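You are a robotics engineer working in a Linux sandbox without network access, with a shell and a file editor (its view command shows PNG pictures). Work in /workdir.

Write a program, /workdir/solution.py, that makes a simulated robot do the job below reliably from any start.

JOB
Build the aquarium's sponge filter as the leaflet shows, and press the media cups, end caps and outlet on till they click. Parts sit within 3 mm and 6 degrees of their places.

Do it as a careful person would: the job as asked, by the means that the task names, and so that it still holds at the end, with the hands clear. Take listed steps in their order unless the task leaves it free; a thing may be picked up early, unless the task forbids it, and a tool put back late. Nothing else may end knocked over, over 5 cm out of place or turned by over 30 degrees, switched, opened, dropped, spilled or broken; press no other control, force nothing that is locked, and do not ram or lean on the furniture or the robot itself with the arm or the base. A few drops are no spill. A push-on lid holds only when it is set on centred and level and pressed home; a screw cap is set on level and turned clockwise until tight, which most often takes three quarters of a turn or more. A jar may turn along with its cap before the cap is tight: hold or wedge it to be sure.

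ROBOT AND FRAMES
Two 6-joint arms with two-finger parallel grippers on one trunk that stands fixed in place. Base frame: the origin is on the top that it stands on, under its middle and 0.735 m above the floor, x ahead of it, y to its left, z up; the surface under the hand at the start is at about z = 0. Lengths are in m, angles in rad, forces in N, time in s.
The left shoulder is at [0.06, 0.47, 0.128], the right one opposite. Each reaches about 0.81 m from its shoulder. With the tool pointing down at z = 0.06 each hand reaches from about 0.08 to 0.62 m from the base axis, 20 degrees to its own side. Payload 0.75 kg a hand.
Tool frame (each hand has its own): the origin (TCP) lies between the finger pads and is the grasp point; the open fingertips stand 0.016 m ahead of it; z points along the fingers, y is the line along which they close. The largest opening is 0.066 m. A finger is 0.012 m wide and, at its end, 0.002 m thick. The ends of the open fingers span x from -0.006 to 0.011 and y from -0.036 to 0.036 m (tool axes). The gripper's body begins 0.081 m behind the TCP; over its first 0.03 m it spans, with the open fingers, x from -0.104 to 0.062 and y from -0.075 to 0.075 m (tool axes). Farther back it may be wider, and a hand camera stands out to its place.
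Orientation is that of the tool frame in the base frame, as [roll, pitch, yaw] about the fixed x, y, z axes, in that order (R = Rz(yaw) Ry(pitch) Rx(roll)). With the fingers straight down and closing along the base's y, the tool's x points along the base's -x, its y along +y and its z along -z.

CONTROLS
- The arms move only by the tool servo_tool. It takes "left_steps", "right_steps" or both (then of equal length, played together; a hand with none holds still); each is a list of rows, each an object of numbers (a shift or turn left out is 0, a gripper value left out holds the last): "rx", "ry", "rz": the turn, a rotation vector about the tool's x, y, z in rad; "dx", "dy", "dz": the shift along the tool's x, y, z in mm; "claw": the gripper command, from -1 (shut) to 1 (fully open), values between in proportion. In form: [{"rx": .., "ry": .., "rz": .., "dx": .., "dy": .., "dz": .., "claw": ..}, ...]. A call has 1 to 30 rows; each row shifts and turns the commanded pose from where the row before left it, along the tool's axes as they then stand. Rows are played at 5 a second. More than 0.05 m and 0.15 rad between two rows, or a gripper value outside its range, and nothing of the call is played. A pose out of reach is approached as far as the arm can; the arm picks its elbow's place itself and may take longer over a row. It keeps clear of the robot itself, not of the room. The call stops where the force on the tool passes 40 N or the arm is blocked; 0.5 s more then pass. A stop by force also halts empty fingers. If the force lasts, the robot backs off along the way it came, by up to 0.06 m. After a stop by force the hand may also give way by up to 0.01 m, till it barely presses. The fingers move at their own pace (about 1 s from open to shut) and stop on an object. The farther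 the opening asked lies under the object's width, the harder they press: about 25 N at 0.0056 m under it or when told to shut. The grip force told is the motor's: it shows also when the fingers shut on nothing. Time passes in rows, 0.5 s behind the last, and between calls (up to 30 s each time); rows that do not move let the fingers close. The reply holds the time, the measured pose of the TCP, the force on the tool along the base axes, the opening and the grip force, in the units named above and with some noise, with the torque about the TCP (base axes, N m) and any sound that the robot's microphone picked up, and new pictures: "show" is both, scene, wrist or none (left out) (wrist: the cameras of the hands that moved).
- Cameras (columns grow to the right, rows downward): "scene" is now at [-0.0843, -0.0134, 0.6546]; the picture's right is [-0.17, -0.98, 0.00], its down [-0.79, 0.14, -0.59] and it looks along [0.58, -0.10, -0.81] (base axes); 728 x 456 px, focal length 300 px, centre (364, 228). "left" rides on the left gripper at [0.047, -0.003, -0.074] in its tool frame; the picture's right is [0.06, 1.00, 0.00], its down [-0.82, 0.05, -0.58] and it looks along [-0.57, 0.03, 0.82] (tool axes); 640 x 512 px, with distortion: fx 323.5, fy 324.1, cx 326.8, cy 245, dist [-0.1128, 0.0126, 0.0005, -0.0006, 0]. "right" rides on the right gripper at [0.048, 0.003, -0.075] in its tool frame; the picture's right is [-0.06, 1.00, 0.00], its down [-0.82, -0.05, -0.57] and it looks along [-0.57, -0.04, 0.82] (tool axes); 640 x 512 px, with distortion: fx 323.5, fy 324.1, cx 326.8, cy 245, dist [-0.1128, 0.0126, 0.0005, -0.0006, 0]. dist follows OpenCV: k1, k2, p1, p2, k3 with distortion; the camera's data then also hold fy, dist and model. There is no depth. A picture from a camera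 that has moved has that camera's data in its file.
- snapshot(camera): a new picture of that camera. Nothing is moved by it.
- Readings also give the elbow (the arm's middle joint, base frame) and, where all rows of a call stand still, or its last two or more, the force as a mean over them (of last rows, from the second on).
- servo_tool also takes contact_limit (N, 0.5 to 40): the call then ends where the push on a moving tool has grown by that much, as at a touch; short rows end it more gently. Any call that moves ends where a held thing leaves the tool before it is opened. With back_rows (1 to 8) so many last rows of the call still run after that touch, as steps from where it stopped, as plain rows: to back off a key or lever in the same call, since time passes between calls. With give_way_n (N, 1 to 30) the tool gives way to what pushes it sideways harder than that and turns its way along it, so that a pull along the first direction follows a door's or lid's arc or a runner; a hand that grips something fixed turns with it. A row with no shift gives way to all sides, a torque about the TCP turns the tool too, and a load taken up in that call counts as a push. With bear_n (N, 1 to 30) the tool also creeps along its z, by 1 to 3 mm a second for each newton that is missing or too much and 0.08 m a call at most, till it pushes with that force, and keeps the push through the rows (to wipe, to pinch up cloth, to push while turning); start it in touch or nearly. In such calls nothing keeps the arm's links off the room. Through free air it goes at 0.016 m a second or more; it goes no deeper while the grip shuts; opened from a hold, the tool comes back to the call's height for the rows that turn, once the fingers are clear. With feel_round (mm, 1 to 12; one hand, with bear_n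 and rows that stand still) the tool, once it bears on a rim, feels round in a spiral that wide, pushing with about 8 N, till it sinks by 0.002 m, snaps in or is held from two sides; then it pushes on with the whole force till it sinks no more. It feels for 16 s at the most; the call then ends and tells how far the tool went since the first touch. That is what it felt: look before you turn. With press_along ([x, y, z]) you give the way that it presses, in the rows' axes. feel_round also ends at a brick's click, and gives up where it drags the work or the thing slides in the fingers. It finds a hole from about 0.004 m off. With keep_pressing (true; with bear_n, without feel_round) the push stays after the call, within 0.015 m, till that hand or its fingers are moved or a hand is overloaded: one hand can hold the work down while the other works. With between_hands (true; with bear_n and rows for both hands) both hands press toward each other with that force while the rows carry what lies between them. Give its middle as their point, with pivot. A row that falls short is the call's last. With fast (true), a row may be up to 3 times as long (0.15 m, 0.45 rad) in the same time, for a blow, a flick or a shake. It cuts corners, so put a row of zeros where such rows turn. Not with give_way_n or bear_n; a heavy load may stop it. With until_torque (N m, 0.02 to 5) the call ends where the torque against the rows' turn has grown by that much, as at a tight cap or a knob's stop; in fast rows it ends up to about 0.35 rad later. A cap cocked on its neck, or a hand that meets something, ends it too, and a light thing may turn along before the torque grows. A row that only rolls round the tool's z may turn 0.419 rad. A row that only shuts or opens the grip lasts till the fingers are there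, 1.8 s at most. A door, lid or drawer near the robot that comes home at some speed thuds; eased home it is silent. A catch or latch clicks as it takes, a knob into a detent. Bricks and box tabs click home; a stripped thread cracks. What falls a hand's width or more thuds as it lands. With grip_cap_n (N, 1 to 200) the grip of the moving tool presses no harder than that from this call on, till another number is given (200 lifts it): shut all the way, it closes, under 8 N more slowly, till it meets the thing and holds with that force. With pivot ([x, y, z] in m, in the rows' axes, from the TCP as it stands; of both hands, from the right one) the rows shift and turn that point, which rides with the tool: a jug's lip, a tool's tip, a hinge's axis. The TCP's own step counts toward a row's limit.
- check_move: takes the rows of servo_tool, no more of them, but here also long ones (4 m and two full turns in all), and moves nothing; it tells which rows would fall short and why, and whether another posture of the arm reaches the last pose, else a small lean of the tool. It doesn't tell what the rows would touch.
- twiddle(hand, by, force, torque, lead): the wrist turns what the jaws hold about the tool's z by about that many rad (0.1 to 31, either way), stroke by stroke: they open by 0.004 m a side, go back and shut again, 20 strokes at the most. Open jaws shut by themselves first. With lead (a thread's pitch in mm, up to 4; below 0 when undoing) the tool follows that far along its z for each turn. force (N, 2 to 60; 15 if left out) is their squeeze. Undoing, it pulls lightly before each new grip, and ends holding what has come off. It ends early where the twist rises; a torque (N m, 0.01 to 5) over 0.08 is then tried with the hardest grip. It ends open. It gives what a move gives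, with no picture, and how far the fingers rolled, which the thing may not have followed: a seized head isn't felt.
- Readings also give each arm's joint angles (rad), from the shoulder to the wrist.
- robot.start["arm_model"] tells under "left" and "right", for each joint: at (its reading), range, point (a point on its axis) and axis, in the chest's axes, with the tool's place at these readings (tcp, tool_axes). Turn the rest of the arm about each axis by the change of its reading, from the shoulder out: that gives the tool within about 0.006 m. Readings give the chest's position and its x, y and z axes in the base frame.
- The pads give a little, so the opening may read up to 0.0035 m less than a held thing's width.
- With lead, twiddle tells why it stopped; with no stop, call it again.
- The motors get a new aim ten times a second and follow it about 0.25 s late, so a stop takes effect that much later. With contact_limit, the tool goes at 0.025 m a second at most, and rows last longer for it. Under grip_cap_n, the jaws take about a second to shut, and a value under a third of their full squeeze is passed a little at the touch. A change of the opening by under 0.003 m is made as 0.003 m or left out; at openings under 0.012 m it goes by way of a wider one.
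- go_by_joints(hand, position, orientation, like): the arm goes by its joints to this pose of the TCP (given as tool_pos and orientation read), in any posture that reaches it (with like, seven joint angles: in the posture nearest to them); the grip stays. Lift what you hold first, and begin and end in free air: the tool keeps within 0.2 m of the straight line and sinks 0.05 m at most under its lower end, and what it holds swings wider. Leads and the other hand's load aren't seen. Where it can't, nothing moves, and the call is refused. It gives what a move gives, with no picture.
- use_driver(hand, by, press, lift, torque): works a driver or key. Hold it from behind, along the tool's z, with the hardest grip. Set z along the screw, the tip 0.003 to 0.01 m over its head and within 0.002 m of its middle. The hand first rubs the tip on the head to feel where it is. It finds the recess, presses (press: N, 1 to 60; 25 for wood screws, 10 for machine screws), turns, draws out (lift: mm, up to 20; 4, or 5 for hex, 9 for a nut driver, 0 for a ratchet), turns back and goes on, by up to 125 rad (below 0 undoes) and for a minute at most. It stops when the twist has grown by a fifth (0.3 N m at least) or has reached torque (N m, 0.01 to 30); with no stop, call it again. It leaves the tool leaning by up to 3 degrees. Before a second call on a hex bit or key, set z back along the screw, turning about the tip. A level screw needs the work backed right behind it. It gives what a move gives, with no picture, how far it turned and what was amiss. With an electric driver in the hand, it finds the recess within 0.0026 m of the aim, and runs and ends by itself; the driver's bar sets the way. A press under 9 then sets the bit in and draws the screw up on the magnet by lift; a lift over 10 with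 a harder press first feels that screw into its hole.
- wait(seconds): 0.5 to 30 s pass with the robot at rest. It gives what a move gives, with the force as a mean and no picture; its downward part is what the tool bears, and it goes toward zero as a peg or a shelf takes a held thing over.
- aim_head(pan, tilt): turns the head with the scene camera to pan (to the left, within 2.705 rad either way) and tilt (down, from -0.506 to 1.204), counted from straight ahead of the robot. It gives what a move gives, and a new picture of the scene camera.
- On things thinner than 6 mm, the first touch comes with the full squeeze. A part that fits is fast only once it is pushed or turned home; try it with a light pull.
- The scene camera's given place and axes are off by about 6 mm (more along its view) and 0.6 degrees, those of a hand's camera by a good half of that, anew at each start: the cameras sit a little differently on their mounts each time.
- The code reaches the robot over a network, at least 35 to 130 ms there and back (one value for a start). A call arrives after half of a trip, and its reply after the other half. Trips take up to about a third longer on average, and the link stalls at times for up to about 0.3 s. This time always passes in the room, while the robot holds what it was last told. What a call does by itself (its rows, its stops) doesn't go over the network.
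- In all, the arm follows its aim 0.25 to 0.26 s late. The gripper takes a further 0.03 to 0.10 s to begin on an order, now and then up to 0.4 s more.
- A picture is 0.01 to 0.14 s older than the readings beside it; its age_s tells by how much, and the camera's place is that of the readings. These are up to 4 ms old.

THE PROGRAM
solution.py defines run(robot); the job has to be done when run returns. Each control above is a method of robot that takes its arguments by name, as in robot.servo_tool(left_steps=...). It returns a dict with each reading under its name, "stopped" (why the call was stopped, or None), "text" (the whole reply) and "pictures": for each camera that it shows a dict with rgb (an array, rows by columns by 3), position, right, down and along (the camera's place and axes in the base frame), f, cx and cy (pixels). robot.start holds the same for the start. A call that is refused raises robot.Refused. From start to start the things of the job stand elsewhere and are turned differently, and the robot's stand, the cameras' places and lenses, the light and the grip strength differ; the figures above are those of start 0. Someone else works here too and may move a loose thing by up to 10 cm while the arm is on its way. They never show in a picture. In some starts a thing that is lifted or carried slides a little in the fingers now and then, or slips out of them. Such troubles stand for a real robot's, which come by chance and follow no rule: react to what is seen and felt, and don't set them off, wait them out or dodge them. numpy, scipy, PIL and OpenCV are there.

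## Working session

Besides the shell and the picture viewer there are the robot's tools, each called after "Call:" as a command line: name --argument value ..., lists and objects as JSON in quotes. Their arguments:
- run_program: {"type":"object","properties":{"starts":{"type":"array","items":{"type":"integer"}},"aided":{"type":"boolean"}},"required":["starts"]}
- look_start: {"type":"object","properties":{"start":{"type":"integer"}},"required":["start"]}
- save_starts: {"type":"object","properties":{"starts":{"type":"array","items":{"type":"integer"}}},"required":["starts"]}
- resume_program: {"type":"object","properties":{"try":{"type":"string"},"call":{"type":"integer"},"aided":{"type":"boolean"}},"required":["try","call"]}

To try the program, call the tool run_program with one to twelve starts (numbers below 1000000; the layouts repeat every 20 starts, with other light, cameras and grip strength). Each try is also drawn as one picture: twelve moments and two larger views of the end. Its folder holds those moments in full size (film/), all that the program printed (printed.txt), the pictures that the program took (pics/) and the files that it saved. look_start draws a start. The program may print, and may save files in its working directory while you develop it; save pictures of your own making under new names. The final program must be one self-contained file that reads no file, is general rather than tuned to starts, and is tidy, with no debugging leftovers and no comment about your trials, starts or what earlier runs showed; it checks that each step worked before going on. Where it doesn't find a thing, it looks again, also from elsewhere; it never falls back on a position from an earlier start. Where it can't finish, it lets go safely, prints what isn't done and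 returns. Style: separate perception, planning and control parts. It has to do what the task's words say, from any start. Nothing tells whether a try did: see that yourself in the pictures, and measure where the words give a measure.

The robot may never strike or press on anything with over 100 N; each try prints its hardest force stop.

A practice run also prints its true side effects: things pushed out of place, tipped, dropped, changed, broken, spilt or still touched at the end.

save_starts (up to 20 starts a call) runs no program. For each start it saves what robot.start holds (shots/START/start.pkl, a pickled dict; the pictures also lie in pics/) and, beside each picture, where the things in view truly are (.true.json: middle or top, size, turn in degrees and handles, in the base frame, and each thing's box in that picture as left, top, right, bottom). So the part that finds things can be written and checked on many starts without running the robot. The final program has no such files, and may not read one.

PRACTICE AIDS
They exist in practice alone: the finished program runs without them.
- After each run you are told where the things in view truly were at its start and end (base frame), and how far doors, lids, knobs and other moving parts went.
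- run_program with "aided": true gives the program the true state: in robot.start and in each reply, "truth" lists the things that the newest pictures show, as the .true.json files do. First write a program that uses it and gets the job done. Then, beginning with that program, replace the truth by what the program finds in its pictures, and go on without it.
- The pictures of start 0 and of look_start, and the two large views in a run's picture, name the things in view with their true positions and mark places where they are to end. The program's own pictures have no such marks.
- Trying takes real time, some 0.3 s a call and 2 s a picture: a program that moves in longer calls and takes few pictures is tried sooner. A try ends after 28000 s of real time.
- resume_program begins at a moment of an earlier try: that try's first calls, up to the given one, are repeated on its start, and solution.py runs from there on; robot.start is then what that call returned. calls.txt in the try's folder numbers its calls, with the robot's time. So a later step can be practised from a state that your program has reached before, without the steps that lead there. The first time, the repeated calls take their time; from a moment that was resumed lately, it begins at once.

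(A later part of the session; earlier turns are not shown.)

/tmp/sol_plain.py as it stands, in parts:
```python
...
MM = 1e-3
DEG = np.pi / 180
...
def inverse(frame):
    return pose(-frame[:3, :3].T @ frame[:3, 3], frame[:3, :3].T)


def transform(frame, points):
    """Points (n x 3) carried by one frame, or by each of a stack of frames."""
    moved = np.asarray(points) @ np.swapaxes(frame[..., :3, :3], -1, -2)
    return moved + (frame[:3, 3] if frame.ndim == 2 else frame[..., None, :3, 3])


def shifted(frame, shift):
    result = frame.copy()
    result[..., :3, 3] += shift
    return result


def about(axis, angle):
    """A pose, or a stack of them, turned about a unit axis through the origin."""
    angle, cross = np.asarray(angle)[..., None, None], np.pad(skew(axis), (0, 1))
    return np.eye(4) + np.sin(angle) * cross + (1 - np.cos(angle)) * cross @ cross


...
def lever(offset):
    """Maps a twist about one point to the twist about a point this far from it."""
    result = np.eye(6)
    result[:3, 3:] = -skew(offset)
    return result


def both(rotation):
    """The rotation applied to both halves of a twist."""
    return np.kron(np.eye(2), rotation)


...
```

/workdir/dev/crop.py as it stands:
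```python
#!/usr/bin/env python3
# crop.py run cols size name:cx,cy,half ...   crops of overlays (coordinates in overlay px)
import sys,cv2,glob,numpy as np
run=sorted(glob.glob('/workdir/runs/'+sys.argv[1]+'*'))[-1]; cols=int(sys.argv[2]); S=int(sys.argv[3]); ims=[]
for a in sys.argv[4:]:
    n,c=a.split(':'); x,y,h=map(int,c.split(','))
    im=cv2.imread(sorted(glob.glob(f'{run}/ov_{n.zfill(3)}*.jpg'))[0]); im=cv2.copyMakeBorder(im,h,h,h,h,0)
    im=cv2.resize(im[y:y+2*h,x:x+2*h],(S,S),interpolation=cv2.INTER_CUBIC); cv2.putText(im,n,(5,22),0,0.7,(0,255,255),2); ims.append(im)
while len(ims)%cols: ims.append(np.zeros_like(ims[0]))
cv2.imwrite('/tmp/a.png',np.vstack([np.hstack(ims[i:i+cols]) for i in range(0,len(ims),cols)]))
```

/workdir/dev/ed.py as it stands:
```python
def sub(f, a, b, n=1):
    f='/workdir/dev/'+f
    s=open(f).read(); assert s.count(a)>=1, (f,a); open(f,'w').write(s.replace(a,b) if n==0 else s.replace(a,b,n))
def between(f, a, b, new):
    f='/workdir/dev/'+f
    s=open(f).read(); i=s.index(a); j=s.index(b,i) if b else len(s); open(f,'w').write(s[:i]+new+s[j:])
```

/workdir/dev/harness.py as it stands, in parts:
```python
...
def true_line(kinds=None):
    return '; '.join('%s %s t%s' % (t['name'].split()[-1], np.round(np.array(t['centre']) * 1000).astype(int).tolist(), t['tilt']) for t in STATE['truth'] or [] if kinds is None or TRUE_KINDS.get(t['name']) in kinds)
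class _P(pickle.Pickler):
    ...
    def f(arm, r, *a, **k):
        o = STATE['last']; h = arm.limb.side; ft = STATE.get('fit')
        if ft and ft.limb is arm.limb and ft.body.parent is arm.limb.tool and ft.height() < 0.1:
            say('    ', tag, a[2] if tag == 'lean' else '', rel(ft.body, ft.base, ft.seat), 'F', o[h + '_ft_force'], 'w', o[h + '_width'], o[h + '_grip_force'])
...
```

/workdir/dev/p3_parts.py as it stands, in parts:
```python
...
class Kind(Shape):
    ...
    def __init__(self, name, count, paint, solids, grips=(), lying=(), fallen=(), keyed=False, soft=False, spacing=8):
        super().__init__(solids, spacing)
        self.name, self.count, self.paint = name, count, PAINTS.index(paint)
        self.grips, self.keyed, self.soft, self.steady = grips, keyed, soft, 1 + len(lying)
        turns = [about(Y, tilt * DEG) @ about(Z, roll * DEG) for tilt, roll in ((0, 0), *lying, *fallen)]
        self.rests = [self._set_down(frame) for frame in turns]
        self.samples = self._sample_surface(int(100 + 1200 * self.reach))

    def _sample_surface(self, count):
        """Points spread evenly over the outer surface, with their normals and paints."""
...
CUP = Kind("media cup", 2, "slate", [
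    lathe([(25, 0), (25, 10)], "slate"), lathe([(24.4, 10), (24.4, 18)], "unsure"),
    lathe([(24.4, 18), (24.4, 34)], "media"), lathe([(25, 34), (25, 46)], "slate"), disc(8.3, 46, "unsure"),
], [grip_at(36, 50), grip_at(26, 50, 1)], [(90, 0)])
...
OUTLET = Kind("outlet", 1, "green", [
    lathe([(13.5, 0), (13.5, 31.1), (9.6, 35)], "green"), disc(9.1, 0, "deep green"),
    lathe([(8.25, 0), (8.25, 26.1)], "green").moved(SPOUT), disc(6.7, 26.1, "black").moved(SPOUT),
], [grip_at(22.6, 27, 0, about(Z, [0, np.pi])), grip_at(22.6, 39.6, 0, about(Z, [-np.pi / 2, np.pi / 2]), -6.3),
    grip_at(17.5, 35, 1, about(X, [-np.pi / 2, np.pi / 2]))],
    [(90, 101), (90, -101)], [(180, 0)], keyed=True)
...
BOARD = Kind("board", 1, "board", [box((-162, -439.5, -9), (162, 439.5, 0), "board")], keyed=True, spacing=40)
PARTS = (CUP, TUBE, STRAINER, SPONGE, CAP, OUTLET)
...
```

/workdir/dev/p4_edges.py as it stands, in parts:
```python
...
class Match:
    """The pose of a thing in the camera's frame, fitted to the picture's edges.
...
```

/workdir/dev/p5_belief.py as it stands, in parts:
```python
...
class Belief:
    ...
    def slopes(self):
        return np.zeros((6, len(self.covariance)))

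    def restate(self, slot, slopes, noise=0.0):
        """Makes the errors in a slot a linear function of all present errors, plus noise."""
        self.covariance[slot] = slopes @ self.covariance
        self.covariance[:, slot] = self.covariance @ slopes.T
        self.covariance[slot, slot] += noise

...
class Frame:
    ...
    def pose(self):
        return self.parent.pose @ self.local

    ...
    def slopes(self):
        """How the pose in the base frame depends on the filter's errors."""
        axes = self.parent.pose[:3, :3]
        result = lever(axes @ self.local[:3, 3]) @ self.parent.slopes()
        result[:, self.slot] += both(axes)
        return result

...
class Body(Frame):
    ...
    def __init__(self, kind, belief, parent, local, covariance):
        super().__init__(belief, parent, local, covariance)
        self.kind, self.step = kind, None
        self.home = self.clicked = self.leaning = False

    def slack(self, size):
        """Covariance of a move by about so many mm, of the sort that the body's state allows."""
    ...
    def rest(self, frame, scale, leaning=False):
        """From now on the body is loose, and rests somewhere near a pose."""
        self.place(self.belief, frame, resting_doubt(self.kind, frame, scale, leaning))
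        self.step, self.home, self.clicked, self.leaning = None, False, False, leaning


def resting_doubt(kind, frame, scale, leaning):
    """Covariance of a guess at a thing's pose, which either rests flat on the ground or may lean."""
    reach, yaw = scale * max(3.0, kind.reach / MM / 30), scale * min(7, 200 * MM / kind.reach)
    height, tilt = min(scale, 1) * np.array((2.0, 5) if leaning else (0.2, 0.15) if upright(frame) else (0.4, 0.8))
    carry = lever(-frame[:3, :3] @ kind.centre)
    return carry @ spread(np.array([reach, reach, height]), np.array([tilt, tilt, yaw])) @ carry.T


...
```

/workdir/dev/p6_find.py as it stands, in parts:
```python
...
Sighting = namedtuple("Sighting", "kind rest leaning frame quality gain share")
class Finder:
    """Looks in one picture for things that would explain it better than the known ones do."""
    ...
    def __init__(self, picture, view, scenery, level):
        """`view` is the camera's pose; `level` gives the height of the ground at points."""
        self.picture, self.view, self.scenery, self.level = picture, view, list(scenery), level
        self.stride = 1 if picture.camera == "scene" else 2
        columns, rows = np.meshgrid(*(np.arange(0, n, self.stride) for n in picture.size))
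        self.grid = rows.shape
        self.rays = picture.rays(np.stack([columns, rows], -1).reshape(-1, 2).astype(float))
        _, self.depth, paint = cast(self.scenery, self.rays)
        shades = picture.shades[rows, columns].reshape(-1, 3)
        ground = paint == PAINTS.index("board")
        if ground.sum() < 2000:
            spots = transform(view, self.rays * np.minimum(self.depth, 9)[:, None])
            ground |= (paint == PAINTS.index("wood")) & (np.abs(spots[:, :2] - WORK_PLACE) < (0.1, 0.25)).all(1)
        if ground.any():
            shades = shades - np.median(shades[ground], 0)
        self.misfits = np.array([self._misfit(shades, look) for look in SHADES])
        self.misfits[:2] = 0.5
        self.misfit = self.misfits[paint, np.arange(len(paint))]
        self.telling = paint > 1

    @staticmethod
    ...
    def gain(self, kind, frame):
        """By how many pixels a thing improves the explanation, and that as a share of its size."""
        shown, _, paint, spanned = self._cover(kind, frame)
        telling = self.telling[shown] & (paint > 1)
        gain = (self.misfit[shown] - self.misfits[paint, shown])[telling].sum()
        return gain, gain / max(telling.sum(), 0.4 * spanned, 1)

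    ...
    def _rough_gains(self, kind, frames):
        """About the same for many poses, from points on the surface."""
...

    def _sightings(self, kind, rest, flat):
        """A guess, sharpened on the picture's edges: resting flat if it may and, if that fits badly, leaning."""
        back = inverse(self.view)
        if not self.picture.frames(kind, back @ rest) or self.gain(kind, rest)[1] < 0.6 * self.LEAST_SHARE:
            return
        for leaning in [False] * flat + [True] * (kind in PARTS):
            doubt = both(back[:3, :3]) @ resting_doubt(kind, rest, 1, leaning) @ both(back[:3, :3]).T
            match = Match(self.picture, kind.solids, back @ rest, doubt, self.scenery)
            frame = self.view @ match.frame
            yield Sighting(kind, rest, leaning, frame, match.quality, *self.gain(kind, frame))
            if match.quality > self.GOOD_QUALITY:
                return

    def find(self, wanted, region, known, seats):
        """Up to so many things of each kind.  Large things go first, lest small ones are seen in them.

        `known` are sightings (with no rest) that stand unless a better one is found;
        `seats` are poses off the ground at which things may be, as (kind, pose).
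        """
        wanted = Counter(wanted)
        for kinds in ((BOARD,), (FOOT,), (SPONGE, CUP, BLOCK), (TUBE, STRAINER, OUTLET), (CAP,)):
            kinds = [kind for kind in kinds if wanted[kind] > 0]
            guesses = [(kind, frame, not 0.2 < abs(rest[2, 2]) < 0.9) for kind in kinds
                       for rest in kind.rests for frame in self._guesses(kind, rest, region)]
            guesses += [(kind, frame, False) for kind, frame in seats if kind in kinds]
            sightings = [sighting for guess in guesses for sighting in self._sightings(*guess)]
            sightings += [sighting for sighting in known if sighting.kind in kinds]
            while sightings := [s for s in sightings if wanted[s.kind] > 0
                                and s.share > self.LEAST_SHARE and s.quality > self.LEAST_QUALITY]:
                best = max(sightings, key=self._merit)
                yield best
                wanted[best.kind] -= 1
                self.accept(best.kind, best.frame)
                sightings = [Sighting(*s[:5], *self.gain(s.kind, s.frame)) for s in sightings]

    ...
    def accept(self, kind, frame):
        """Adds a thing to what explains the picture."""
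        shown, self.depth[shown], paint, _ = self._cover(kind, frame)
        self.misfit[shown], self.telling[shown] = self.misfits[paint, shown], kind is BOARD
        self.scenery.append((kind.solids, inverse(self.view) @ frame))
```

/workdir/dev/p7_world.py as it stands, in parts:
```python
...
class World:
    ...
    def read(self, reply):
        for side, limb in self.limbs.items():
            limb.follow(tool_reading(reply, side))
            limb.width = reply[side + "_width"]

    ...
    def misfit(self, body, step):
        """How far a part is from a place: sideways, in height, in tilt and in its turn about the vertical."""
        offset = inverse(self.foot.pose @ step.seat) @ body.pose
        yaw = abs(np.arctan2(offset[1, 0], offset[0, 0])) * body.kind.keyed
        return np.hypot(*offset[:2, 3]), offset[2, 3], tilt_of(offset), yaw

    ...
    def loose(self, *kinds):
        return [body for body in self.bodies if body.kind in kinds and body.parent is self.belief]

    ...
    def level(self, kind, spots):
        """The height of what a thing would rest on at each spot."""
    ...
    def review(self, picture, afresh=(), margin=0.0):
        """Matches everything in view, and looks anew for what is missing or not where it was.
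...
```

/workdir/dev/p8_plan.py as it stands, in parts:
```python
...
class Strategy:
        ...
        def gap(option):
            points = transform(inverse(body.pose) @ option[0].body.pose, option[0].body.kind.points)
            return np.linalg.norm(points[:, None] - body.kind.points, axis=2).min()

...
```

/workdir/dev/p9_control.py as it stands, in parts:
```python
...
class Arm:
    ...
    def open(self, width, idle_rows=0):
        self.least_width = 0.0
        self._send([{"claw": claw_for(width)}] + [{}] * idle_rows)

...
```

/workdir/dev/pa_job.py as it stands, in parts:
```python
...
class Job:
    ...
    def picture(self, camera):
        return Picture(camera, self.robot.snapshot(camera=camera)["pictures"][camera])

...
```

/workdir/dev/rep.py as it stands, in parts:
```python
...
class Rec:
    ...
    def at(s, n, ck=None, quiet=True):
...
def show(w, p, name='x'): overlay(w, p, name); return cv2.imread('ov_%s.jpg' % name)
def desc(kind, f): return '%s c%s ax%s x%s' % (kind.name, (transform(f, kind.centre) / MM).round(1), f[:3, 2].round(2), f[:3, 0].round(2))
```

View /tmp/a.png

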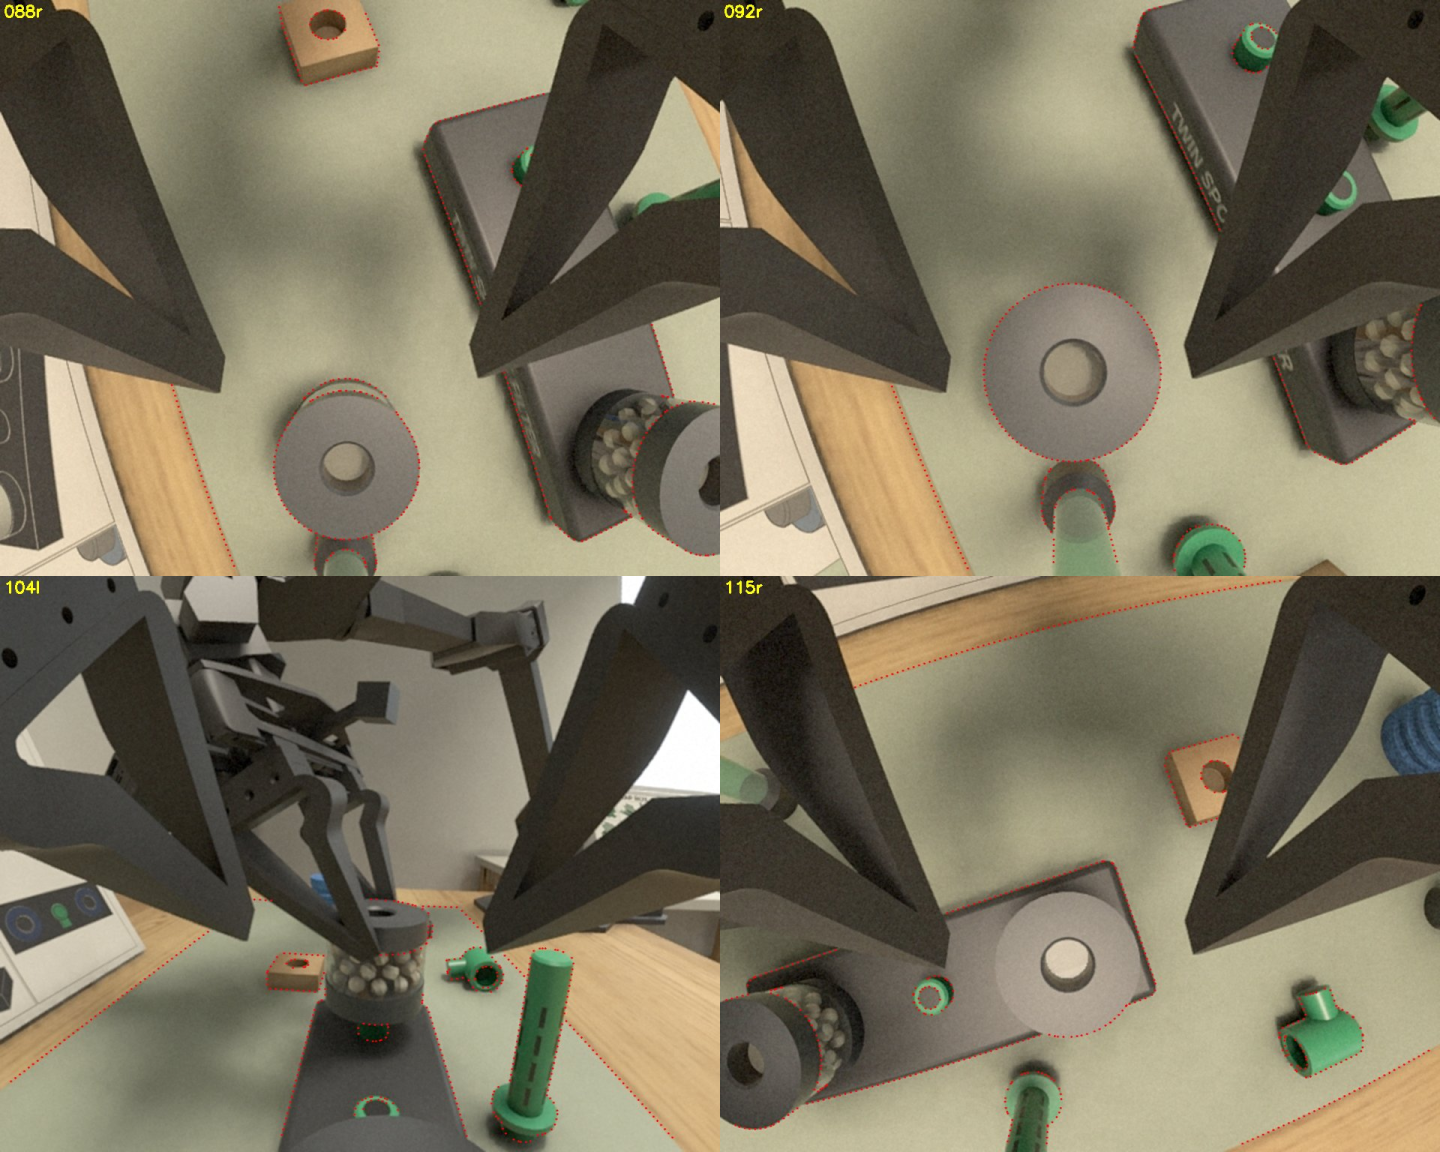

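```bash
cd /workdir/dev; cat p1_geom.py | sed -n 1,106p; sed -n '/^class Match/,$p' p4_edges.py; cat off.py
```

```text
import copy
from collections import Counter, namedtuple
from dataclasses import dataclass
from functools import cache
from itertools import islice, product

import cv2
import numpy as np
from scipy import ndimage
from scipy.linalg import block_diag
from scipy.spatial import ConvexHull
from scipy.spatial.transform import Rotation

MM = 1e-3
DEG = np.pi / 180
X, Y, Z = np.eye(3)


# ======================================================================
# Geometry.  Poses are 4 x 4 matrices; a twist is (shift, turn).
# ======================================================================

def unit(v):
    return v / np.maximum(np.linalg.norm(v, axis=-1, keepdims=True), 1e-12)


def skew(v):
    return np.array([[0, -v[2], v[1]], [v[2], 0, -v[0]], [-v[1], v[0], 0]])


def turn(vector):
    """Rotation matrix of a rotation vector."""
    return cv2.Rodrigues(np.asarray(vector, float))[0]


def turn_vector(rotation):
    return Rotation.from_matrix(rotation).as_rotvec()


def turn_between(a, b):
    """The shortest rotation that takes direction a to direction b."""
    axis = np.cross(a, b)
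    return turn(unit(axis) * np.arctan2(np.linalg.norm(axis), a @ b))


def pose(position=(0, 0, 0), rotation=np.eye(3)):
    result = np.eye(4)
    result[:3, :3], result[:3, 3] = rotation, position
    return result


def inverse(frame):
    return pose(-frame[:3, :3].T @ frame[:3, 3], frame[:3, :3].T)


def transform(frame, points):
    """Points (n x 3) carried by one frame, or by each of a stack of frames."""
    moved = np.asarray(points) @ np.swapaxes(frame[..., :3, :3], -1, -2)
    return moved + (frame[:3, 3] if frame.ndim == 2 else frame[..., None, :3, 3])


def shifted(frame, shift):
    result = frame.copy()
    result[..., :3, 3] += shift
    return result


def about(axis, angle):
    """A pose, or a stack of them, turned about a unit axis through the origin."""
    angle, cross = np.asarray(angle)[..., None, None], np.pad(skew(axis), (0, 1))
    return np.eye(4) + np.sin(angle) * cross + (1 - np.cos(angle)) * cross @ cross


def nudged(frame, twist):
    """The frame shifted, and turned about its own origin, in its parent's axes."""
    return pose(frame[:3, 3] + twist[:3], turn(twist[3:]) @ frame[:3, :3])


def twist_between(start, end):
    """The twist for which nudged(start, twist) is end."""
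    return np.r_[end[:3, 3] - start[:3, 3], turn_vector(end[:3, :3] @ start[:3, :3].T)]


def lever(offset):
    """Maps a twist about one point to the twist about a point this far from it."""
    result = np.eye(6)
    result[:3, 3:] = -skew(offset)
    return result


def both(rotation):
    """The rotation applied to both halves of a twist."""
    return np.kron(np.eye(2), rotation)


def spread(shift, angle):
    """Covariance of a twist from standard deviations in mm and degrees."""
    return np.diag(np.r_[np.ones(3) * shift * MM, np.ones(3) * angle * DEG] ** 2)


def tilt_of(frame):
    return np.arccos(np.clip(frame[2, 2], -1, 1))


def upright(frame):
    return tilt_of(frame) < 8 * DEG
class Match:
    """The pose of a thing in the camera's frame, fitted to the picture's edges.

    It starts from an expected pose and its covariance.  `quality` is the share of the
    outline that was found; `info` and `pull` are the normal equations of the edges alone.
    """

    def __init__(self, picture, solids, frame, covariance, others):
        self.frame, self.quality, self.count, self.good = frame, 0.0, 0, False
        self.info, self.pull, self.surprise = np.zeros((6, 6)), np.zeros(6), 0.0
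        covariance = covariance + spread(0.15, 0.15)
        prior = np.linalg.inv(covariance)
        outline = Outline(picture, solids, frame, others)
        if len(outline) < FEWEST_EDGE_POINTS:
            return
        self.frame = nudged(frame, self._rough(outline, frame, np.linalg.cholesky(covariance)))
        for reach, widths in ((5, (3.0, 2.0, 1.4, 1.0)), (3, (1.4, 1.0, 0.7, 0.7))):
            outline = Outline(picture, solids, self.frame, others)
            if len(outline) < FEWEST_EDGE_POINTS:
                self.quality = 0.0
                return
            self._refine(outline, prior, twist_between(self.frame, frame), reach, widths)
        miss = twist_between(frame, self.frame)
        self.surprise = np.sqrt(miss @ prior @ miss)

    def evidence(self):
        """The pose that the edges alone speak for, and rows that weigh a twist away from it."""
        scale = np.sqrt(np.diag(spread(1, 1)))
        sizes, modes = np.linalg.eigh(self.info * np.outer(scale, scale))
        sizes, modes = sizes[sizes > 0.02], modes[:, sizes > 0.02]
        twist = scale * (modes @ (modes.T @ (scale * self.pull) / sizes))
        return (modes * np.sqrt(sizes)).T / scale, nudged(self.frame, twist)

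    @staticmethod
    def _rough(outline, frame, root):
        """The best of many random twists, narrowed down from blurred to sharp edges."""
        random = np.random.default_rng(0)
        chosen = np.unique(np.linspace(0, len(outline) - 1, 70).astype(int))
        motion = (outline.motion(frame)[chosen] @ root).reshape(-1, 6)
        _, sizes, modes = np.linalg.svd(motion / np.sqrt(len(chosen)), full_matrices=False)
        if sizes[0] < 0.7:
            return np.zeros(6)
        motion = (motion @ modes.T).astype(np.float32)
        blurs = (4, 2, 1) if sizes[0] > 8 else (2, 1) if sizes[0] > 2 else (1,)
        count = int(np.clip(12 * np.prod(1 + 1.2 * sizes / blurs[0]), 200, 5000))
        trials = random.normal(size=(count, 6)) * np.where(sizes > blurs[0] / 3, 1.35, 0)
        for blur in blurs + (1,):
            moves = (trials.astype(np.float32) @ motion.T).reshape(len(trials), -1, 2)
            merit = outline.rate(moves, chosen, blur) - 0.004 * (trials ** 2).sum(1)
            best = trials[np.argsort(-merit)[:20]]
            jitter = random.normal(size=(25, 20, 6)) * np.minimum(0.6 * blur / sizes, 0.6)
            trials = np.vstack([best, (best + jitter).reshape(-1, 6)])
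        return root @ modes.T @ best[0]

    def _refine(self, outline, prior, to_expected, reach, widths):
        """Robust least squares on the edges near the outline."""
        likeness, offsets = outline.search(reach)
        slopes = np.einsum("nk,nkj->nj", outline.normals, outline.motion(self.frame))
        twist, rows = np.zeros(6), np.arange(len(outline))
        for width in widths:
            misses = offsets - (slopes @ twist)[:, None]
            weights = likeness * np.exp(-0.5 * (misses / width) ** 2)
            pick = weights.argmax(1)
            weight, offset = weights[rows, pick], offsets[rows, pick]
            weighted = slopes.T * (weight / EDGE_NOISE ** 2)
            self.info, pull = weighted @ slopes, weighted @ offset
            twist = np.linalg.solve(self.info + prior, pull + prior @ to_expected)
        self.frame, self.pull = nudged(self.frame, twist), pull - self.info @ twist
        self.quality, self.count = np.minimum(weight / 0.5, 1).mean(), len(outline)
import os; os.environ['OPENBLAS_NUM_THREADS']='1'
import glob
for f in sorted(glob.glob('/workdir/dev/p[0-9a-z]_*.py'))+['/workdir/dev/harness.py']: exec(compile(open(f).read(),f,'exec'))
os.makedirs('/tmp/w',exist_ok=True); os.chdir('/tmp/w'); os.environ['NOOV']='1'
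def start_of(i):
    s=pickle.load(open(f'/workdir/shots/{i}/start.pkl','rb')); s['truth']=json.load(open(f'/workdir/shots/{i}/pics/000_scene.true.json'))['things']; return s
```

```bash
cd /workdir/dev; cp -r /workdir/dev /tmp/dev_before_tumble 2>/dev/null; cat > /tmp/e.py <<'EOF'
from ed import sub, between
between('p6_find.py', '    def _sightings(self, kind, rest, flat):', '    def find(self', '''    def _tumbled(self, kind, frame):
        """The pose near a guess, turned and raised in any way, that gains most."""
        random, middles = np.random.default_rng(0), (frame @ pose(kind.centre))[None]
        for scale in (1, 0.8, 0.6, 0.4, 0.25, 0.15):
            trials = middles[np.arange(400) % len(middles)]
            turns = Rotation.from_rotvec(random.normal(size=(400, 3)) * scale * 12 * MM / kind.reach)
            trials[:, :3, :3] = turns.as_matrix() @ trials[:, :3, :3]
            trials = np.vstack([middles, shifted(trials, random.normal(size=(400, 3)) * scale * 6 * MM)])
            frames = trials @ pose(-kind.centre)
            above_ground = transform(frames, kind.samples[0])[..., 2].min(1) > 0
            middles = trials[np.argsort(-self._rough_gains(kind, frames) * above_ground)[:8]]
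        return middles[0] @ pose(-kind.centre)

    def _variants(self, kind, guess, flat):
        """A guess as (pose, whether it leans): flat if it may be, then leaning, then tumbled if seen from close by."""
        if flat:
            yield guess, False
        if kind in PARTS:
            yield guess, True
            if self.picture.camera != "scene":
                yield self._tumbled(kind, guess), True

    def _sightings(self, kind, guess, flat):
        """The variants of a guess, sharpened on the picture's edges, till one fits well."""
        back = inverse(self.view)
        if not self.picture.frames(kind, back @ guess) or self.gain(kind, guess)[1] < 0.6 * self.LEAST_SHARE:
            return
        for rest, leaning in self._variants(kind, guess, flat):
            doubt = both(back[:3, :3]) @ resting_doubt(kind, rest, 1, leaning) @ both(back[:3, :3]).T
            match = Match(self.picture, kind.solids, back @ rest, doubt, self.scenery)
            frame = self.view @ match.frame
            yield Sighting(kind, rest, leaning, frame, match.quality, *self.gain(kind, frame))
            if match.quality > self.GOOD_QUALITY:
                return

    def _sunk(self, sighting):
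        """Whether a part would be deep inside something else."""
        points = transform(inverse(self.view) @ sighting.frame, sighting.kind.samples[0])
        return sighting.kind in PARTS and any(solid.gap(transform(inverse(frame), points)).min() < -9 * MM
                                              for solids, frame in self.scenery for solid in solids)

''')
sub('p6_find.py', '''            guesses += [(kind, frame, False) for kind, frame in seats if kind in kinds]
            sightings = [sighting for guess in guesses for sighting in self._sightings(*guess)]
''', '''            sightings = [s for guess in guesses for s in self._sightings(*guess) if not self._sunk(s)]
            sightings += [s for kind, seat in seats if kind in kinds for s in self._sightings(kind, seat, False)]
''')
sub('p6_find.py', "sightings += [sighting for sighting in known if sighting.kind in kinds]", "sightings += [s for s in known if s.kind in kinds]")
EOF
PYTHONPATH=. python3 /tmp/e.py; cat > /tmp/t.py <<'EOF'
exec(open('/workdir/dev/rep.py').read())
import time
_s = Finder._sightings
def s(f, kind, g, flat):
    r = list(_s(f, kind, g, flat))
    if V:
        for x in r:
            if x.share > .2: builtins.print('      ', desc(kind, x.frame), 'lean', x.leaning, 'q %.2f share %.2f gain %d' % (x.quality, x.share, x.gain), 'sunk' * f._sunk(x))
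    return r
Finder._sightings = s
V = len(sys.argv) > 1
ims = []
for run, calls, kind in (('026_start110', (65, 67, 69, 78), CUP), ('026_start117', (402, 404, 406, 414), OUTLET)):
    R = Rec(run)
    for n in calls:
        j, p = R.at(n); w = j.world
        w.bodies = [b for b in w.bodies if not (b.kind is kind and b.parent is w.belief)]
        t = time.time(); w.review(p)
        builtins.print(run, n, '%.1fs' % (time.time() - t), [(desc(b.kind, b.pose), b.leaning) for b in w.loose(kind)], true_line([kind]))
        ims.append(cv2.resize(show(w, p, str(n)), (640, 512)))
cv2.imwrite('/tmp/a.png', np.vstack([np.hstack(ims[:4]), np.hstack(ims[4:])]))
EOF
python3 /tmp/t.py 2>&1 | grep -v "^\[" | cut -c1-220
```

```text
026_start110 65 1.5s [('media cup c[358.7 -78.2  54. ] ax[0.17 0.02 0.98] x[ 0.98  0.12 -0.17]', np.True_)] cup [350, -79, 63] t18; cup [339, 48, 56] t0
026_start110 67 1.1s [] cup [350, -79, 63] t18; cup [339, 48, 56] t0
026_start110 69 7.1s [] cup [350, -79, 63] t18; cup [339, 48, 56] t0
026_start110 78 0.6s [] cup [350, -79, 63] t18; cup [339, 48, 56] t0
026_start117 402 6.9s [('outlet c[390.  149.2  20.7] ax[-0.48 -0.83  0.28] x[ 0.88 -0.46  0.15]', True)] outlet [394, 152, 33] t131
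026_start117 404 7.3s [('outlet c[392.5 148.2  28.3] ax[ 0.32  0.93 -0.2 ] x[ 0.94 -0.28  0.2 ]', True)] outlet [394, 152, 33] t131
026_start117 406 7.5s [('outlet c[391.8 144.6  20.7] ax[-0.36 -0.93  0.01] x[ 0.92 -0.35  0.19]', np.False_)] outlet [394, 152, 33] t131
026_start117 414 7.1s [] outlet [394, 152, 33] t131
```

```bash
cd /workdir/dev; python3 /tmp/t.py v 2>&1 | grep -v "^\[" | cut -c1-170 | head -70; python3 crop.py 026_start117 4 400 402:480,400,200 404:480,450,200 406:480,550,200 414:480,550,200
```

```text
       media cup c[356.6 -77.4  55.5] ax[-0.  0.  1.] x[0.99 0.13 0.  ] lean False q 0.71 share 0.44 gain 290 
       media cup c[358.3 -79.2  53.9] ax[0.27 0.08 0.96] x[ 0.95  0.13 -0.28] lean True q 0.94 share 0.50 gain 332 
       media cup c[377.  -80.9  32. ] ax[ 0. -0.  1.] x[ 0.98  0.19 -0.  ] lean False q 0.79 share 0.54 gain 272 sunk
       media cup c[377.6 -81.5  29.4] ax[0.21 0.01 0.98] x[ 0.95  0.23 -0.21] lean True q 0.98 share 0.59 gain 293 sunk
       media cup c[407.2 -82.5  33.9] ax[ 1.    0.03 -0.  ] x[-0.  0. -1.] lean False q 0.32 share 0.24 gain 136 
       media cup c[407.1 -80.5  34.6] ax[ 1.    0.08 -0.05] x[-0.05 -0.   -1.  ] lean True q 0.29 share 0.24 gain 138 
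       media cup c[407.7 -84.3  33.9] ax[-1.    0.08  0.  ] x[-0.  0. -1.] lean False q 0.64 share 0.25 gain 136 
       media cup c[406.8 -85.6  34. ] ax[-1.    0.1   0.02] x[-0.02  0.02 -1.  ] lean True q 0.59 share 0.24 gain 131 
       media cup c[348.9 -77.3  65.8] ax[0.32 0.07 0.94] x[ 0.95 -0.02 -0.32] lean True q 0.92 share 0.49 gain 332 
026_start110 65 1.7s [('media cup c[358.7 -78.2  54. ] ax[0.17 0.02 0.98] x[ 0.98  0.12 -0.17]', np.True_)] cup [350, -79, 63] t18; cup [339, 48, 56] t0
       media cup c[359.9 -73.6  55.6] ax[ 0. -0.  1.] x[ 0.97 -0.25 -0.  ] lean False q 0.37 share 0.25 gain 1034 
       media cup c[351.9 -76.5  62.1] ax[0.3  0.03 0.95] x[ 0.9  -0.33 -0.27] lean True q 0.84 share 0.28 gain 1391 
       media cup c[352.9 -76.3  61. ] ax[0.28 0.03 0.96] x[-0.28 -0.95  0.11] lean True q 0.88 share 0.28 gain 1377 
026_start110 67 1.2s [] cup [350, -79, 63] t18; cup [339, 48, 56] t0
       foot c[343.2 -14.3  26.3] ax[0. 0. 1.] x[ 1.    0.01 -0.  ] lean False q 0.33 share 0.39 gain 3675 
       foot c[343.5 -14.3  26.4] ax[0. 0. 1.] x[-1.   -0.01  0.  ] lean False q 0.35 share 0.39 gain 3655 
       foot c[289.  -54.3  26.2] ax[0. 0. 1.] x[-0.62  0.79  0.  ] lean False q 0.13 share 0.38 gain 2411 
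       foot c[278.8 -64.2  26.2] ax[ 0. -0.  1.] x[ 0.21 -0.98 -0.  ] lean False q 0.10 share 0.31 gain 1953 
       foot c[329.6  72.1  26.2] ax[ 0. -0.  1.] x[ 1.    0.04 -0.  ] lean False q 0.21 share 0.26 gain 1332 
       media cup c[355.3 -75.   55.7] ax[ 0. -0.  1.] x[ 0.99  0.15 -0.  ] lean False q 0.23 share 0.51 gain 1653 
       media cup c[353.  -75.1  61.4] ax[ 0.22 -0.08  0.97] x[ 0.96  0.19 -0.2 ] lean True q 0.41 share 0.55 gain 1800 
       media cup c[381.2 -71.7  76.2] ax[ 0.54 -0.33  0.77] x[ 0.6   0.79 -0.09] lean True q 0.17 share 0.47 gain 2433 
       media cup c[305.7 -80.   31.9] ax[ 0. -0.  1.] x[ 1.    0.05 -0.  ] lean False q 0.20 share 0.44 gain 756 
       media cup c[304.2 -78.5  31.6] ax[ 0.14 -0.16  0.98] x[ 0.99  0.04 -0.14] lean True q 0.25 share 0.50 gain 831 
       media cup c[332.7 -74.8  42. ] ax[ 0.82 -0.15  0.55] x[ 0.54  0.54 -0.65] lean True q 0.47 share 0.47 gain 950 
       media cup c[364.5 -44.4  55.6] ax[-0.  0.  1.] x[ 0.83  0.56 -0.  ] lean False q 0.11 share 0.40 gain 1221 
       media cup c[364.2 -42.8  54.2] ax[0.07 0.05 1.  ] x[ 0.84  0.53 -0.08] lean True q 0.14 share 0.42 gain 1257 
       media cup c[367.9 -70.8  74.2] ax[ 0.49 -0.47  0.74] x[ 0.79  0.6  -0.14] lean True q 0.26 share 0.50 gain 2112 
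       media cup c[363.6  12.7  55.6] ax[0. 0. 1.] x[ 0.97 -0.24 -0.  ] lean False q 0.26 share 0.22 gain 497 
       media cup c[364.6 -20.1  52. ] ax[ 0.59 -0.63  0.5 ] x[-0.6  -0.76 -0.26] lean True q 0.21 share 0.59 gain 1424 
       media cup c[347.2 -77.8  55.6] ax[ 0. -0.  1.] x[ 1.   -0.01 -0.  ] lean False q 0.26 share 0.52 gain 1545 
       media cup c[346.5 -89.7  51.3] ax[-0.01  0.01  1.  ] x[ 0.99 -0.16  0.01] lean True q 0.18 share 0.32 gain 927 
       media cup c[363.7 -83.6  75.9] ax[0.72 0.25 0.65] x[ 0.69 -0.08 -0.72] lean True q 0.39 share 0.44 gain 1765 
       media cup c[295.8 -82.6  31.9] ax[-0.  0.  1.] x[ 0.98 -0.18  0.  ] lean False q 0.18 share 0.38 gain 603 
       media cup c[294.9 -79.8  29.9] ax[-0.06 -0.03  1.  ] x[ 0.98 -0.2   0.05] lean True q 0.22 share 0.44 gain 673 
       media cup c[322.6 -73.9  49.2] ax[0.73 0.59 0.35] x[ 0.64 -0.77 -0.03] lean True q 0.29 share 0.54 gain 1193 
       media cup c[348.5 -64.1  57.6] ax[ 0.97  0.25 -0.02] x[-0.02 -0.   -1.  ] lean False q 0.18 share 0.50 gain 1520 
       media cup c[353.  -70.3  60.4] ax[ 0.98  0.08 -0.16] x[-0.14 -0.15 -0.98] lean True q 0.23 share 0.46 gain 1487 
       media cup c[361.9 -74.7  77.7] ax[ 0.85 -0.14  0.51] x[ 0.53  0.22 -0.82] lean True q 0.28 share 0.49 gain 1931 
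       media cup c[356.5 -59.2  57.9] ax[-0.94 -0.35  0.  ] x[-0. -0. -1.] lean False q 0.14 share 0.47 gain 1546 
       media cup c[355.9 -60.5  55.5] ax[-0.97 -0.24  0.02] x[-0.   -0.08 -1.  ] lean True q 0.17 share 0.47 gain 1525 
       media cup c[374.7 -61.7  78.6] ax[-0.59  0.11 -0.8 ] x[ 0.77 -0.2  -0.6 ] lean True q 0.19 share 0.40 gain 2014 
       media cup c[361.  -64.1  57.3] ax[-0.59 -0.8  -0.01] x[ 0.01  0.01 -1.  ] lean False q 0.27 share 0.45 gain 1336 
       media cup c[360.6 -64.3  57. ] ax[-0.61 -0.79 -0.04] x[-0.01  0.06 -1.  ] lean True q 0.27 share 0.45 gain 1375 
       media cup c[374.9 -70.9  75.8] ax[-0.8  -0.05 -0.6 ] x[ 0.33 -0.87 -0.37] lean True q 0.18 share 0.45 gain 2394 
       media cup c[370.8 -33.3  58. ] ax[ 0.2  -0.98 -0.01] x[ 0.    0.01 -1.  ] lean False q 0.17 share 0.48 gain 1501 
       media cup c[372.  -35.4  55.9] ax[ 0.06 -0.98  0.17] x[ 0.04 -0.17 -0.99] lean True q 0.27 share 0.47 gain 1559 
       media cup c[375.2 -55.9  77.6] ax[ 0.56 -0.78  0.29] x[-0.08 -0.4  -0.91] lean True q 0.16 share 0.42 gain 1926 
       media cup c[365.4 -35.4  57.2] ax[ 0.96 -0.27 -0.03] x[-0.03  0.01 -1.  ] lean False q 0.21 share 0.42 gain 1285 
       media cup c[356.  -36.1  58.5] ax[ 0.96 -0.27  0.06] x[ 0.07  0.   -1.  ] lean True q 0.18 share 0.49 gain 1346 
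       media cup c[367.7 -71.4  73.6] ax[ 0.49 -0.42  0.76] x[ 0.87  0.28 -0.41] lean True q 0.30 share 0.50 gain 2082 
       media cup c[355.8 -26.7  57.7] ax[-0.95  0.31  0.  ] x[-0.  0. -1.] lean False q 0.15 share 0.50 gain 1327 
       media cup c[356.6 -27.2  58.4] ax[-0.95  0.31  0.06] x[-0.07 -0.02 -1.  ] lean True q 0.14 share 0.48 gain 1282 
       media cup c[381.2 -37.4  73.4] ax[-0.45 -0.   -0.89] x[ 0.7  -0.63 -0.35] lean True q 0.25 share 0.43 gain 1816 
       media cup c[355.9 -59.7  58.2] ax[-0.13  0.99 -0.03] x[ 0.01 -0.03 -1.  ] lean False q 0.14 share 0.31 gain 876 
       media cup c[357.9 -58.6  61.5] ax[-0.21  0.97 -0.09] x[ 0.03 -0.09 -1.  ] lean True q 0.21 share 0.29 gain 902 
       media cup c[380.4 -71.5  77.8] ax[-0.29  0.29 -0.91] x[ 0.7  -0.59 -0.41] lean True q 0.22 share 0.46 gain 2654 
       media cup c[340.6 -75.9  56.6] ax[0.06 0.05 1.  ] x[ 1.    0.06 -0.06] lean True q 0.45 share 0.49 gain 1356 
       media cup c[365.3 -80.7  73.5] ax[0.61 0.15 0.78] x[ 0.75  0.21 -0.63] lean True q 0.32 share 0.49 gain 1953 
       media cup c[340.6 -77.   57.5] ax[-0.02 -0.04  1.  ] x[ 1.   -0.08  0.02] lean True q 0.42 share 0.43 gain 1213 
       media cup c[365.1 -73.4  75.2] ax[ 0.63 -0.35  0.69] x[ 0.66  0.71 -0.25] lean True q 0.37 share 0.47 gain 1903 
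026_start110 69 7.3s [] cup [350, -79, 63] t18; cup [339, 48, 56] t0
026_start110 78 0.6s [] cup [350, -79, 63] t18; cup [339, 48, 56] t0
       foot c[349.5  81.4  26. ] ax[-0.  0.  1.] x[1. 0. 0.] lean False q 0.24 share 0.39 gain 3425 
       foot c[349.5  81.4  25.9] ax[-0.  0.  1.] x[-1. -0. -0.] lean False q 0.22 share 0.39 gain 3422 
       foot c[348.6 193.5  26. ] ax[-0. -0.  1.] x[ 1.   -0.04  0.  ] lean False q 0.16 share 0.36 gain 1235 
       outlet c[399.1 150.9  26.3] ax[-0. -0.  1.] x[0.14 0.99 0.  ] lean False q 0.38 share 0.71 gain 335 
       outlet c[397.7 146.2  26.1] ax[-0.15 -0.28  0.95] x[0.11 0.95 0.3 ] lean True q 0.76 share 0.75 gain 365 
       outlet c[404.5 138.   54.4] ax[-0.29  0.7   0.65] x[-0.47  0.49 -0.74] lean True q 0.27 share 0.32 gain 197 
       outlet c[395.6 146.4  26.3] ax[-0. -0.  1.] x[-0.86 -0.52 -0.  ] lean False q 0.63 share 0.76 gain 339 
```

View /tmp/a.png

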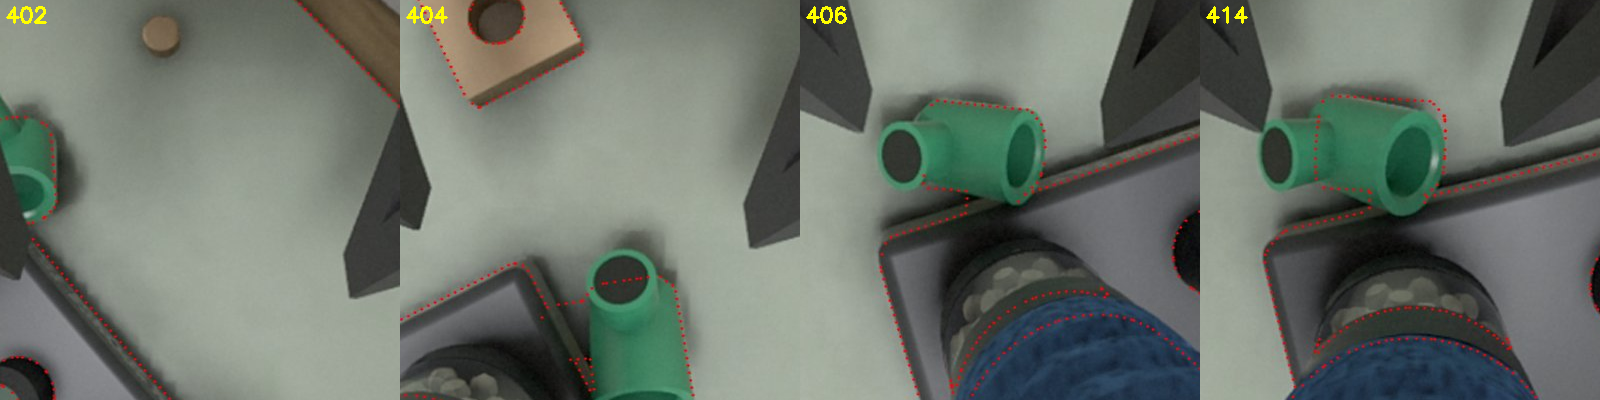

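```bash
cd /workdir/dev; cat > /tmp/e.py <<'EOF'
from ed import sub, between
between('p6_find.py', '    def _tumbled(self, kind, frame):', '    def _sunk(self', '''    def _tumbled(self, kind, frame, seed):
        """The pose near another, turned in any way but on the same ground, that gains most."""
        random, best = np.random.default_rng(seed), (frame @ pose(kind.centre))[None]
        points = kind.samples[0] - kind.centre
        ground = self.level(kind, best[:, :3, 3])[0]
        for shift, angle in ((4, 120), (4, 20), (3, 12), (2, 8), (1, 4)):
            trials = best[np.arange(600) % len(best)]
            turns = Rotation.from_rotvec(random.normal(size=(600, 3)) * angle * DEG).as_matrix()
            trials[:, :3, :3] = turns @ trials[:, :3, :3]
            trials[:, :2, 3] += random.normal(size=(600, 2)) * shift * MM
            trials[:, 2, 3] = ground - (points @ trials[:, 2, :3].T).min(0)
            best = trials[np.argsort(-self._rough_gains(kind, trials @ pose(-kind.centre)))[:12]]
        return best[0] @ pose(-kind.centre)

    def _sightings(self, kind, rest, flat):
        """A guess, sharpened on the picture's edges: resting flat if it may and, if that fits badly, leaning."""
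        back = inverse(self.view)
        if not self.picture.frames(kind, back @ rest) or self.gain(kind, rest)[1] < 0.6 * self.LEAST_SHARE:
            return
        for leaning in [False] * flat + [True] * (kind in PARTS):
            doubt = both(back[:3, :3]) @ resting_doubt(kind, rest, 1, leaning) @ both(back[:3, :3]).T
            match = Match(self.picture, kind.solids, back @ rest, doubt, self.scenery)
            frame = self.view @ match.frame
            yield Sighting(kind, rest, leaning, frame, match.quality, *self.gain(kind, frame))
            if match.quality > self.GOOD_QUALITY:
                return

    def _second_thoughts(self, sightings):
        """More sightings, in any attitude, of a part that shows large but fits badly however it may rest."""
        vague = [s for s in sightings if s.kind in PARTS and s.gain > 300 and not any(
            other.quality > self.GOOD_QUALITY and np.linalg.norm((other.frame - s.frame)[:3, 3]) < 2 * s.kind.reach
            for other in sightings)]
        for kind, _, _, frame, *_ in sorted(vague, key=self._merit)[-1:]:
            for seed in range(5):
                yield from self._sightings(kind, self._tumbled(kind, frame, seed), False)

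''')
sub('p6_find.py', '''            sightings = [s for guess in guesses for s in self._sightings(*guess) if not self._sunk(s)]
            sightings += [s for kind, seat in seats if kind in kinds for s in self._sightings(kind, seat, False)]
            sightings += [s for s in known if s.kind in kinds]
''', '''            sightings = [s for guess in guesses for s in self._sightings(*guess) if not self._sunk(s)]
            sightings += [s for kind, seat in seats if kind in kinds for s in self._sightings(kind, seat, False)]
            sightings += [s for s in known if s.kind in kinds]
            sightings += [s for s in self._second_thoughts(sightings) if not self._sunk(s)]
''')
sub('p6_find.py', '''        telling = self.telling[shown] & (paint > 1)
''', '''        telling = self.telling[shown] & (paint > 1) & (paint != self.paint[shown])
''')
sub('p6_find.py', '''        self.telling = paint > 1
''', '''        self.paint, self.telling = paint, paint > 1
''')
sub('p6_find.py', '''        self.misfit[shown], self.telling[shown] = self.misfits[paint, shown], kind is BOARD
''', '''        self.paint[shown], self.misfit[shown], self.telling[shown] = paint, self.misfits[paint, shown], kind is BOARD
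''')
EOF
PYTHONPATH=. python3 /tmp/e.py; sed -i 's/if x.share > .2:/if x.share > .2 and x.quality > .7:/' /tmp/t.py; python3 /tmp/t.py v 2>&1 | grep -v "^\[" | cut -c1-170 | head -70
```

```text
       media cup c[356.6 -77.4  55.5] ax[-0.  0.  1.] x[0.99 0.13 0.  ] lean False q 0.71 share 0.62 gain 290 
       media cup c[358.3 -79.2  53.9] ax[0.27 0.08 0.96] x[ 0.95  0.13 -0.28] lean True q 0.94 share 0.62 gain 332 
       media cup c[377.  -80.9  32. ] ax[ 0. -0.  1.] x[ 0.98  0.19 -0.  ] lean False q 0.79 share 0.66 gain 272 sunk
       media cup c[377.6 -81.5  29.4] ax[0.21 0.01 0.98] x[ 0.95  0.23 -0.21] lean True q 0.98 share 0.66 gain 293 sunk
       media cup c[348.9 -77.3  65.8] ax[0.32 0.07 0.94] x[ 0.95 -0.02 -0.32] lean True q 0.92 share 0.61 gain 332 
026_start110 65 2.0s [('media cup c[358.7 -78.2  54. ] ax[0.17 0.02 0.98] x[ 0.98  0.12 -0.17]', np.True_)] cup [350, -79, 63] t18; cup [339, 48, 56] t0
       media cup c[351.9 -76.5  62.1] ax[0.3  0.03 0.95] x[ 0.9  -0.33 -0.27] lean True q 0.84 share 0.58 gain 1391 
       media cup c[351.5 -77.4  62.6] ax[-0.29 -0.03 -0.96] x[ 0.95  0.1  -0.29] lean True q 0.79 share 0.48 gain 1264 
026_start110 67 1.9s [('media cup c[352.6 -76.2  61.1] ax[0.28 0.03 0.96] x[ 0.92 -0.3  -0.26]', True)] cup [350, -79, 63] t18; cup [339, 48, 56] t0
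026_start110 69 5.5s [] cup [350, -79, 63] t18; cup [339, 48, 56] t0
026_start110 78 0.7s [] cup [350, -79, 63] t18; cup [339, 48, 56] t0
       outlet c[397.7 146.2  26.1] ax[-0.15 -0.28  0.95] x[0.11 0.95 0.3 ] lean True q 0.76 share 0.75 gain 365 
       outlet c[390.1 149.3  20.8] ax[-0.5  -0.83  0.23] x[ 0.87 -0.47  0.16] lean True q 0.84 share 0.76 gain 371 
       outlet c[396.6 142.   26.4] ax[ 0.25  0.72 -0.65] x[0.37 0.55 0.75] lean True q 0.77 share 0.72 gain 358 
       outlet c[396.4 142.6  25.1] ax[ 0.25  0.72 -0.65] x[0.39 0.54 0.74] lean True q 0.78 share 0.72 gain 358 
       outlet c[396.6 142.2  25.8] ax[ 0.25  0.71 -0.65] x[0.36 0.56 0.75] lean True q 0.78 share 0.71 gain 358 
026_start117 402 4.8s [('outlet c[390.  149.2  20.7] ax[-0.48 -0.83  0.28] x[ 0.88 -0.46  0.15]', True)] outlet [394, 152, 33] t131
026_start117 404 5.7s [('outlet c[392.5 148.2  28.3] ax[ 0.32  0.93 -0.2 ] x[ 0.94 -0.28  0.2 ]', True)] outlet [394, 152, 33] t131
026_start117 406 5.6s [('outlet c[391.8 144.6  20.7] ax[-0.36 -0.93  0.01] x[ 0.92 -0.35  0.19]', np.False_)] outlet [394, 152, 33] t131
026_start117 414 5.2s [] outlet [394, 152, 33] t131
```

```bash
cd /workdir/dev; cat > /tmp/e.py <<'EOF'
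from ed import sub, between
between('p6_find.py', '    def _tumbled(self, kind, frame, seed):', '    def _sightings(self', '')
between('p6_find.py', '    def _second_thoughts(self', '    def _sunk(self', '')
sub('p6_find.py', '''            sightings += [s for s in self._second_thoughts(sightings) if not self._sunk(s)]
''', '')
# parts whose two ends look alike
sub('p3_parts.py', '''        self.samples = self._sample_surface(int(100 + 1200 * self.reach))
''', '''        self.samples = self._sample_surface(int(100 + 1200 * self.reach))
        self.end_over_end = pose(self.centre) @ about(Y, np.pi) @ pose(-self.centre)
''')
sub('p5_belief.py', '''        self.home = self.clicked = self.leaning = False

''', '''        self.home = self.clicked = self.leaning = self.ends_told = False

''')
sub('p5_belief.py', '''        self.step, self.home, self.clicked, self.leaning = None, False, False, leaning
''', '''        self.step, self.home, self.clicked, self.leaning = None, False, False, leaning

    def swap_ends(self):
        """Takes in that the body is the other way up than it looked."""
        local = self.local @ self.kind.end_over_end
        self.belief.restate(self.slot, lever(local[:3, 3] - self.local[:3, 3]) @ self.belief.slopes(self.slot))
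        self.local, self.ends_told = local, True
''')
EOF
PYTHONPATH=. python3 /tmp/e.py; sed -n '/^class Belief/,/^class Frame/p' p5_belief.py
```

```text
class Belief:
    """The joint uncertainty of its members.  It also stands for the base frame."""

    pose = np.eye(4)

    def __init__(self):
        self.covariance, self.members = np.zeros((0, 0)), []

    def enrol(self, member, covariance):
        first = len(self.covariance)
        self.covariance = block_diag(self.covariance, covariance)
        self.members.append(member)
        return slice(first, len(self.covariance))

    def slopes(self):
        return np.zeros((6, len(self.covariance)))

    def restate(self, slot, slopes, noise=0.0):
        """Makes the errors in a slot a linear function of all present errors, plus noise."""
        self.covariance[slot] = slopes @ self.covariance
        self.covariance[:, slot] = self.covariance @ slopes.T
        self.covariance[slot, slot] += noise

    def update(self, measure, noise):
        """Takes in a measurement; measure() gives its slopes and what is still unexplained."""
        total = np.zeros(len(self.covariance))
        for _ in range(3):
            slopes, miss = measure()
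            shared = self.covariance @ slopes.T
            gain = np.linalg.solve(slopes @ shared + noise, shared.T).T
            change = gain @ (miss + slopes @ total) - total
            total += change
            for member in self.members:
                member.correct(change[member.slot])
        self.covariance -= gain @ shared.T
        self.covariance = (self.covariance + self.covariance.T) / 2


class Frame:
```

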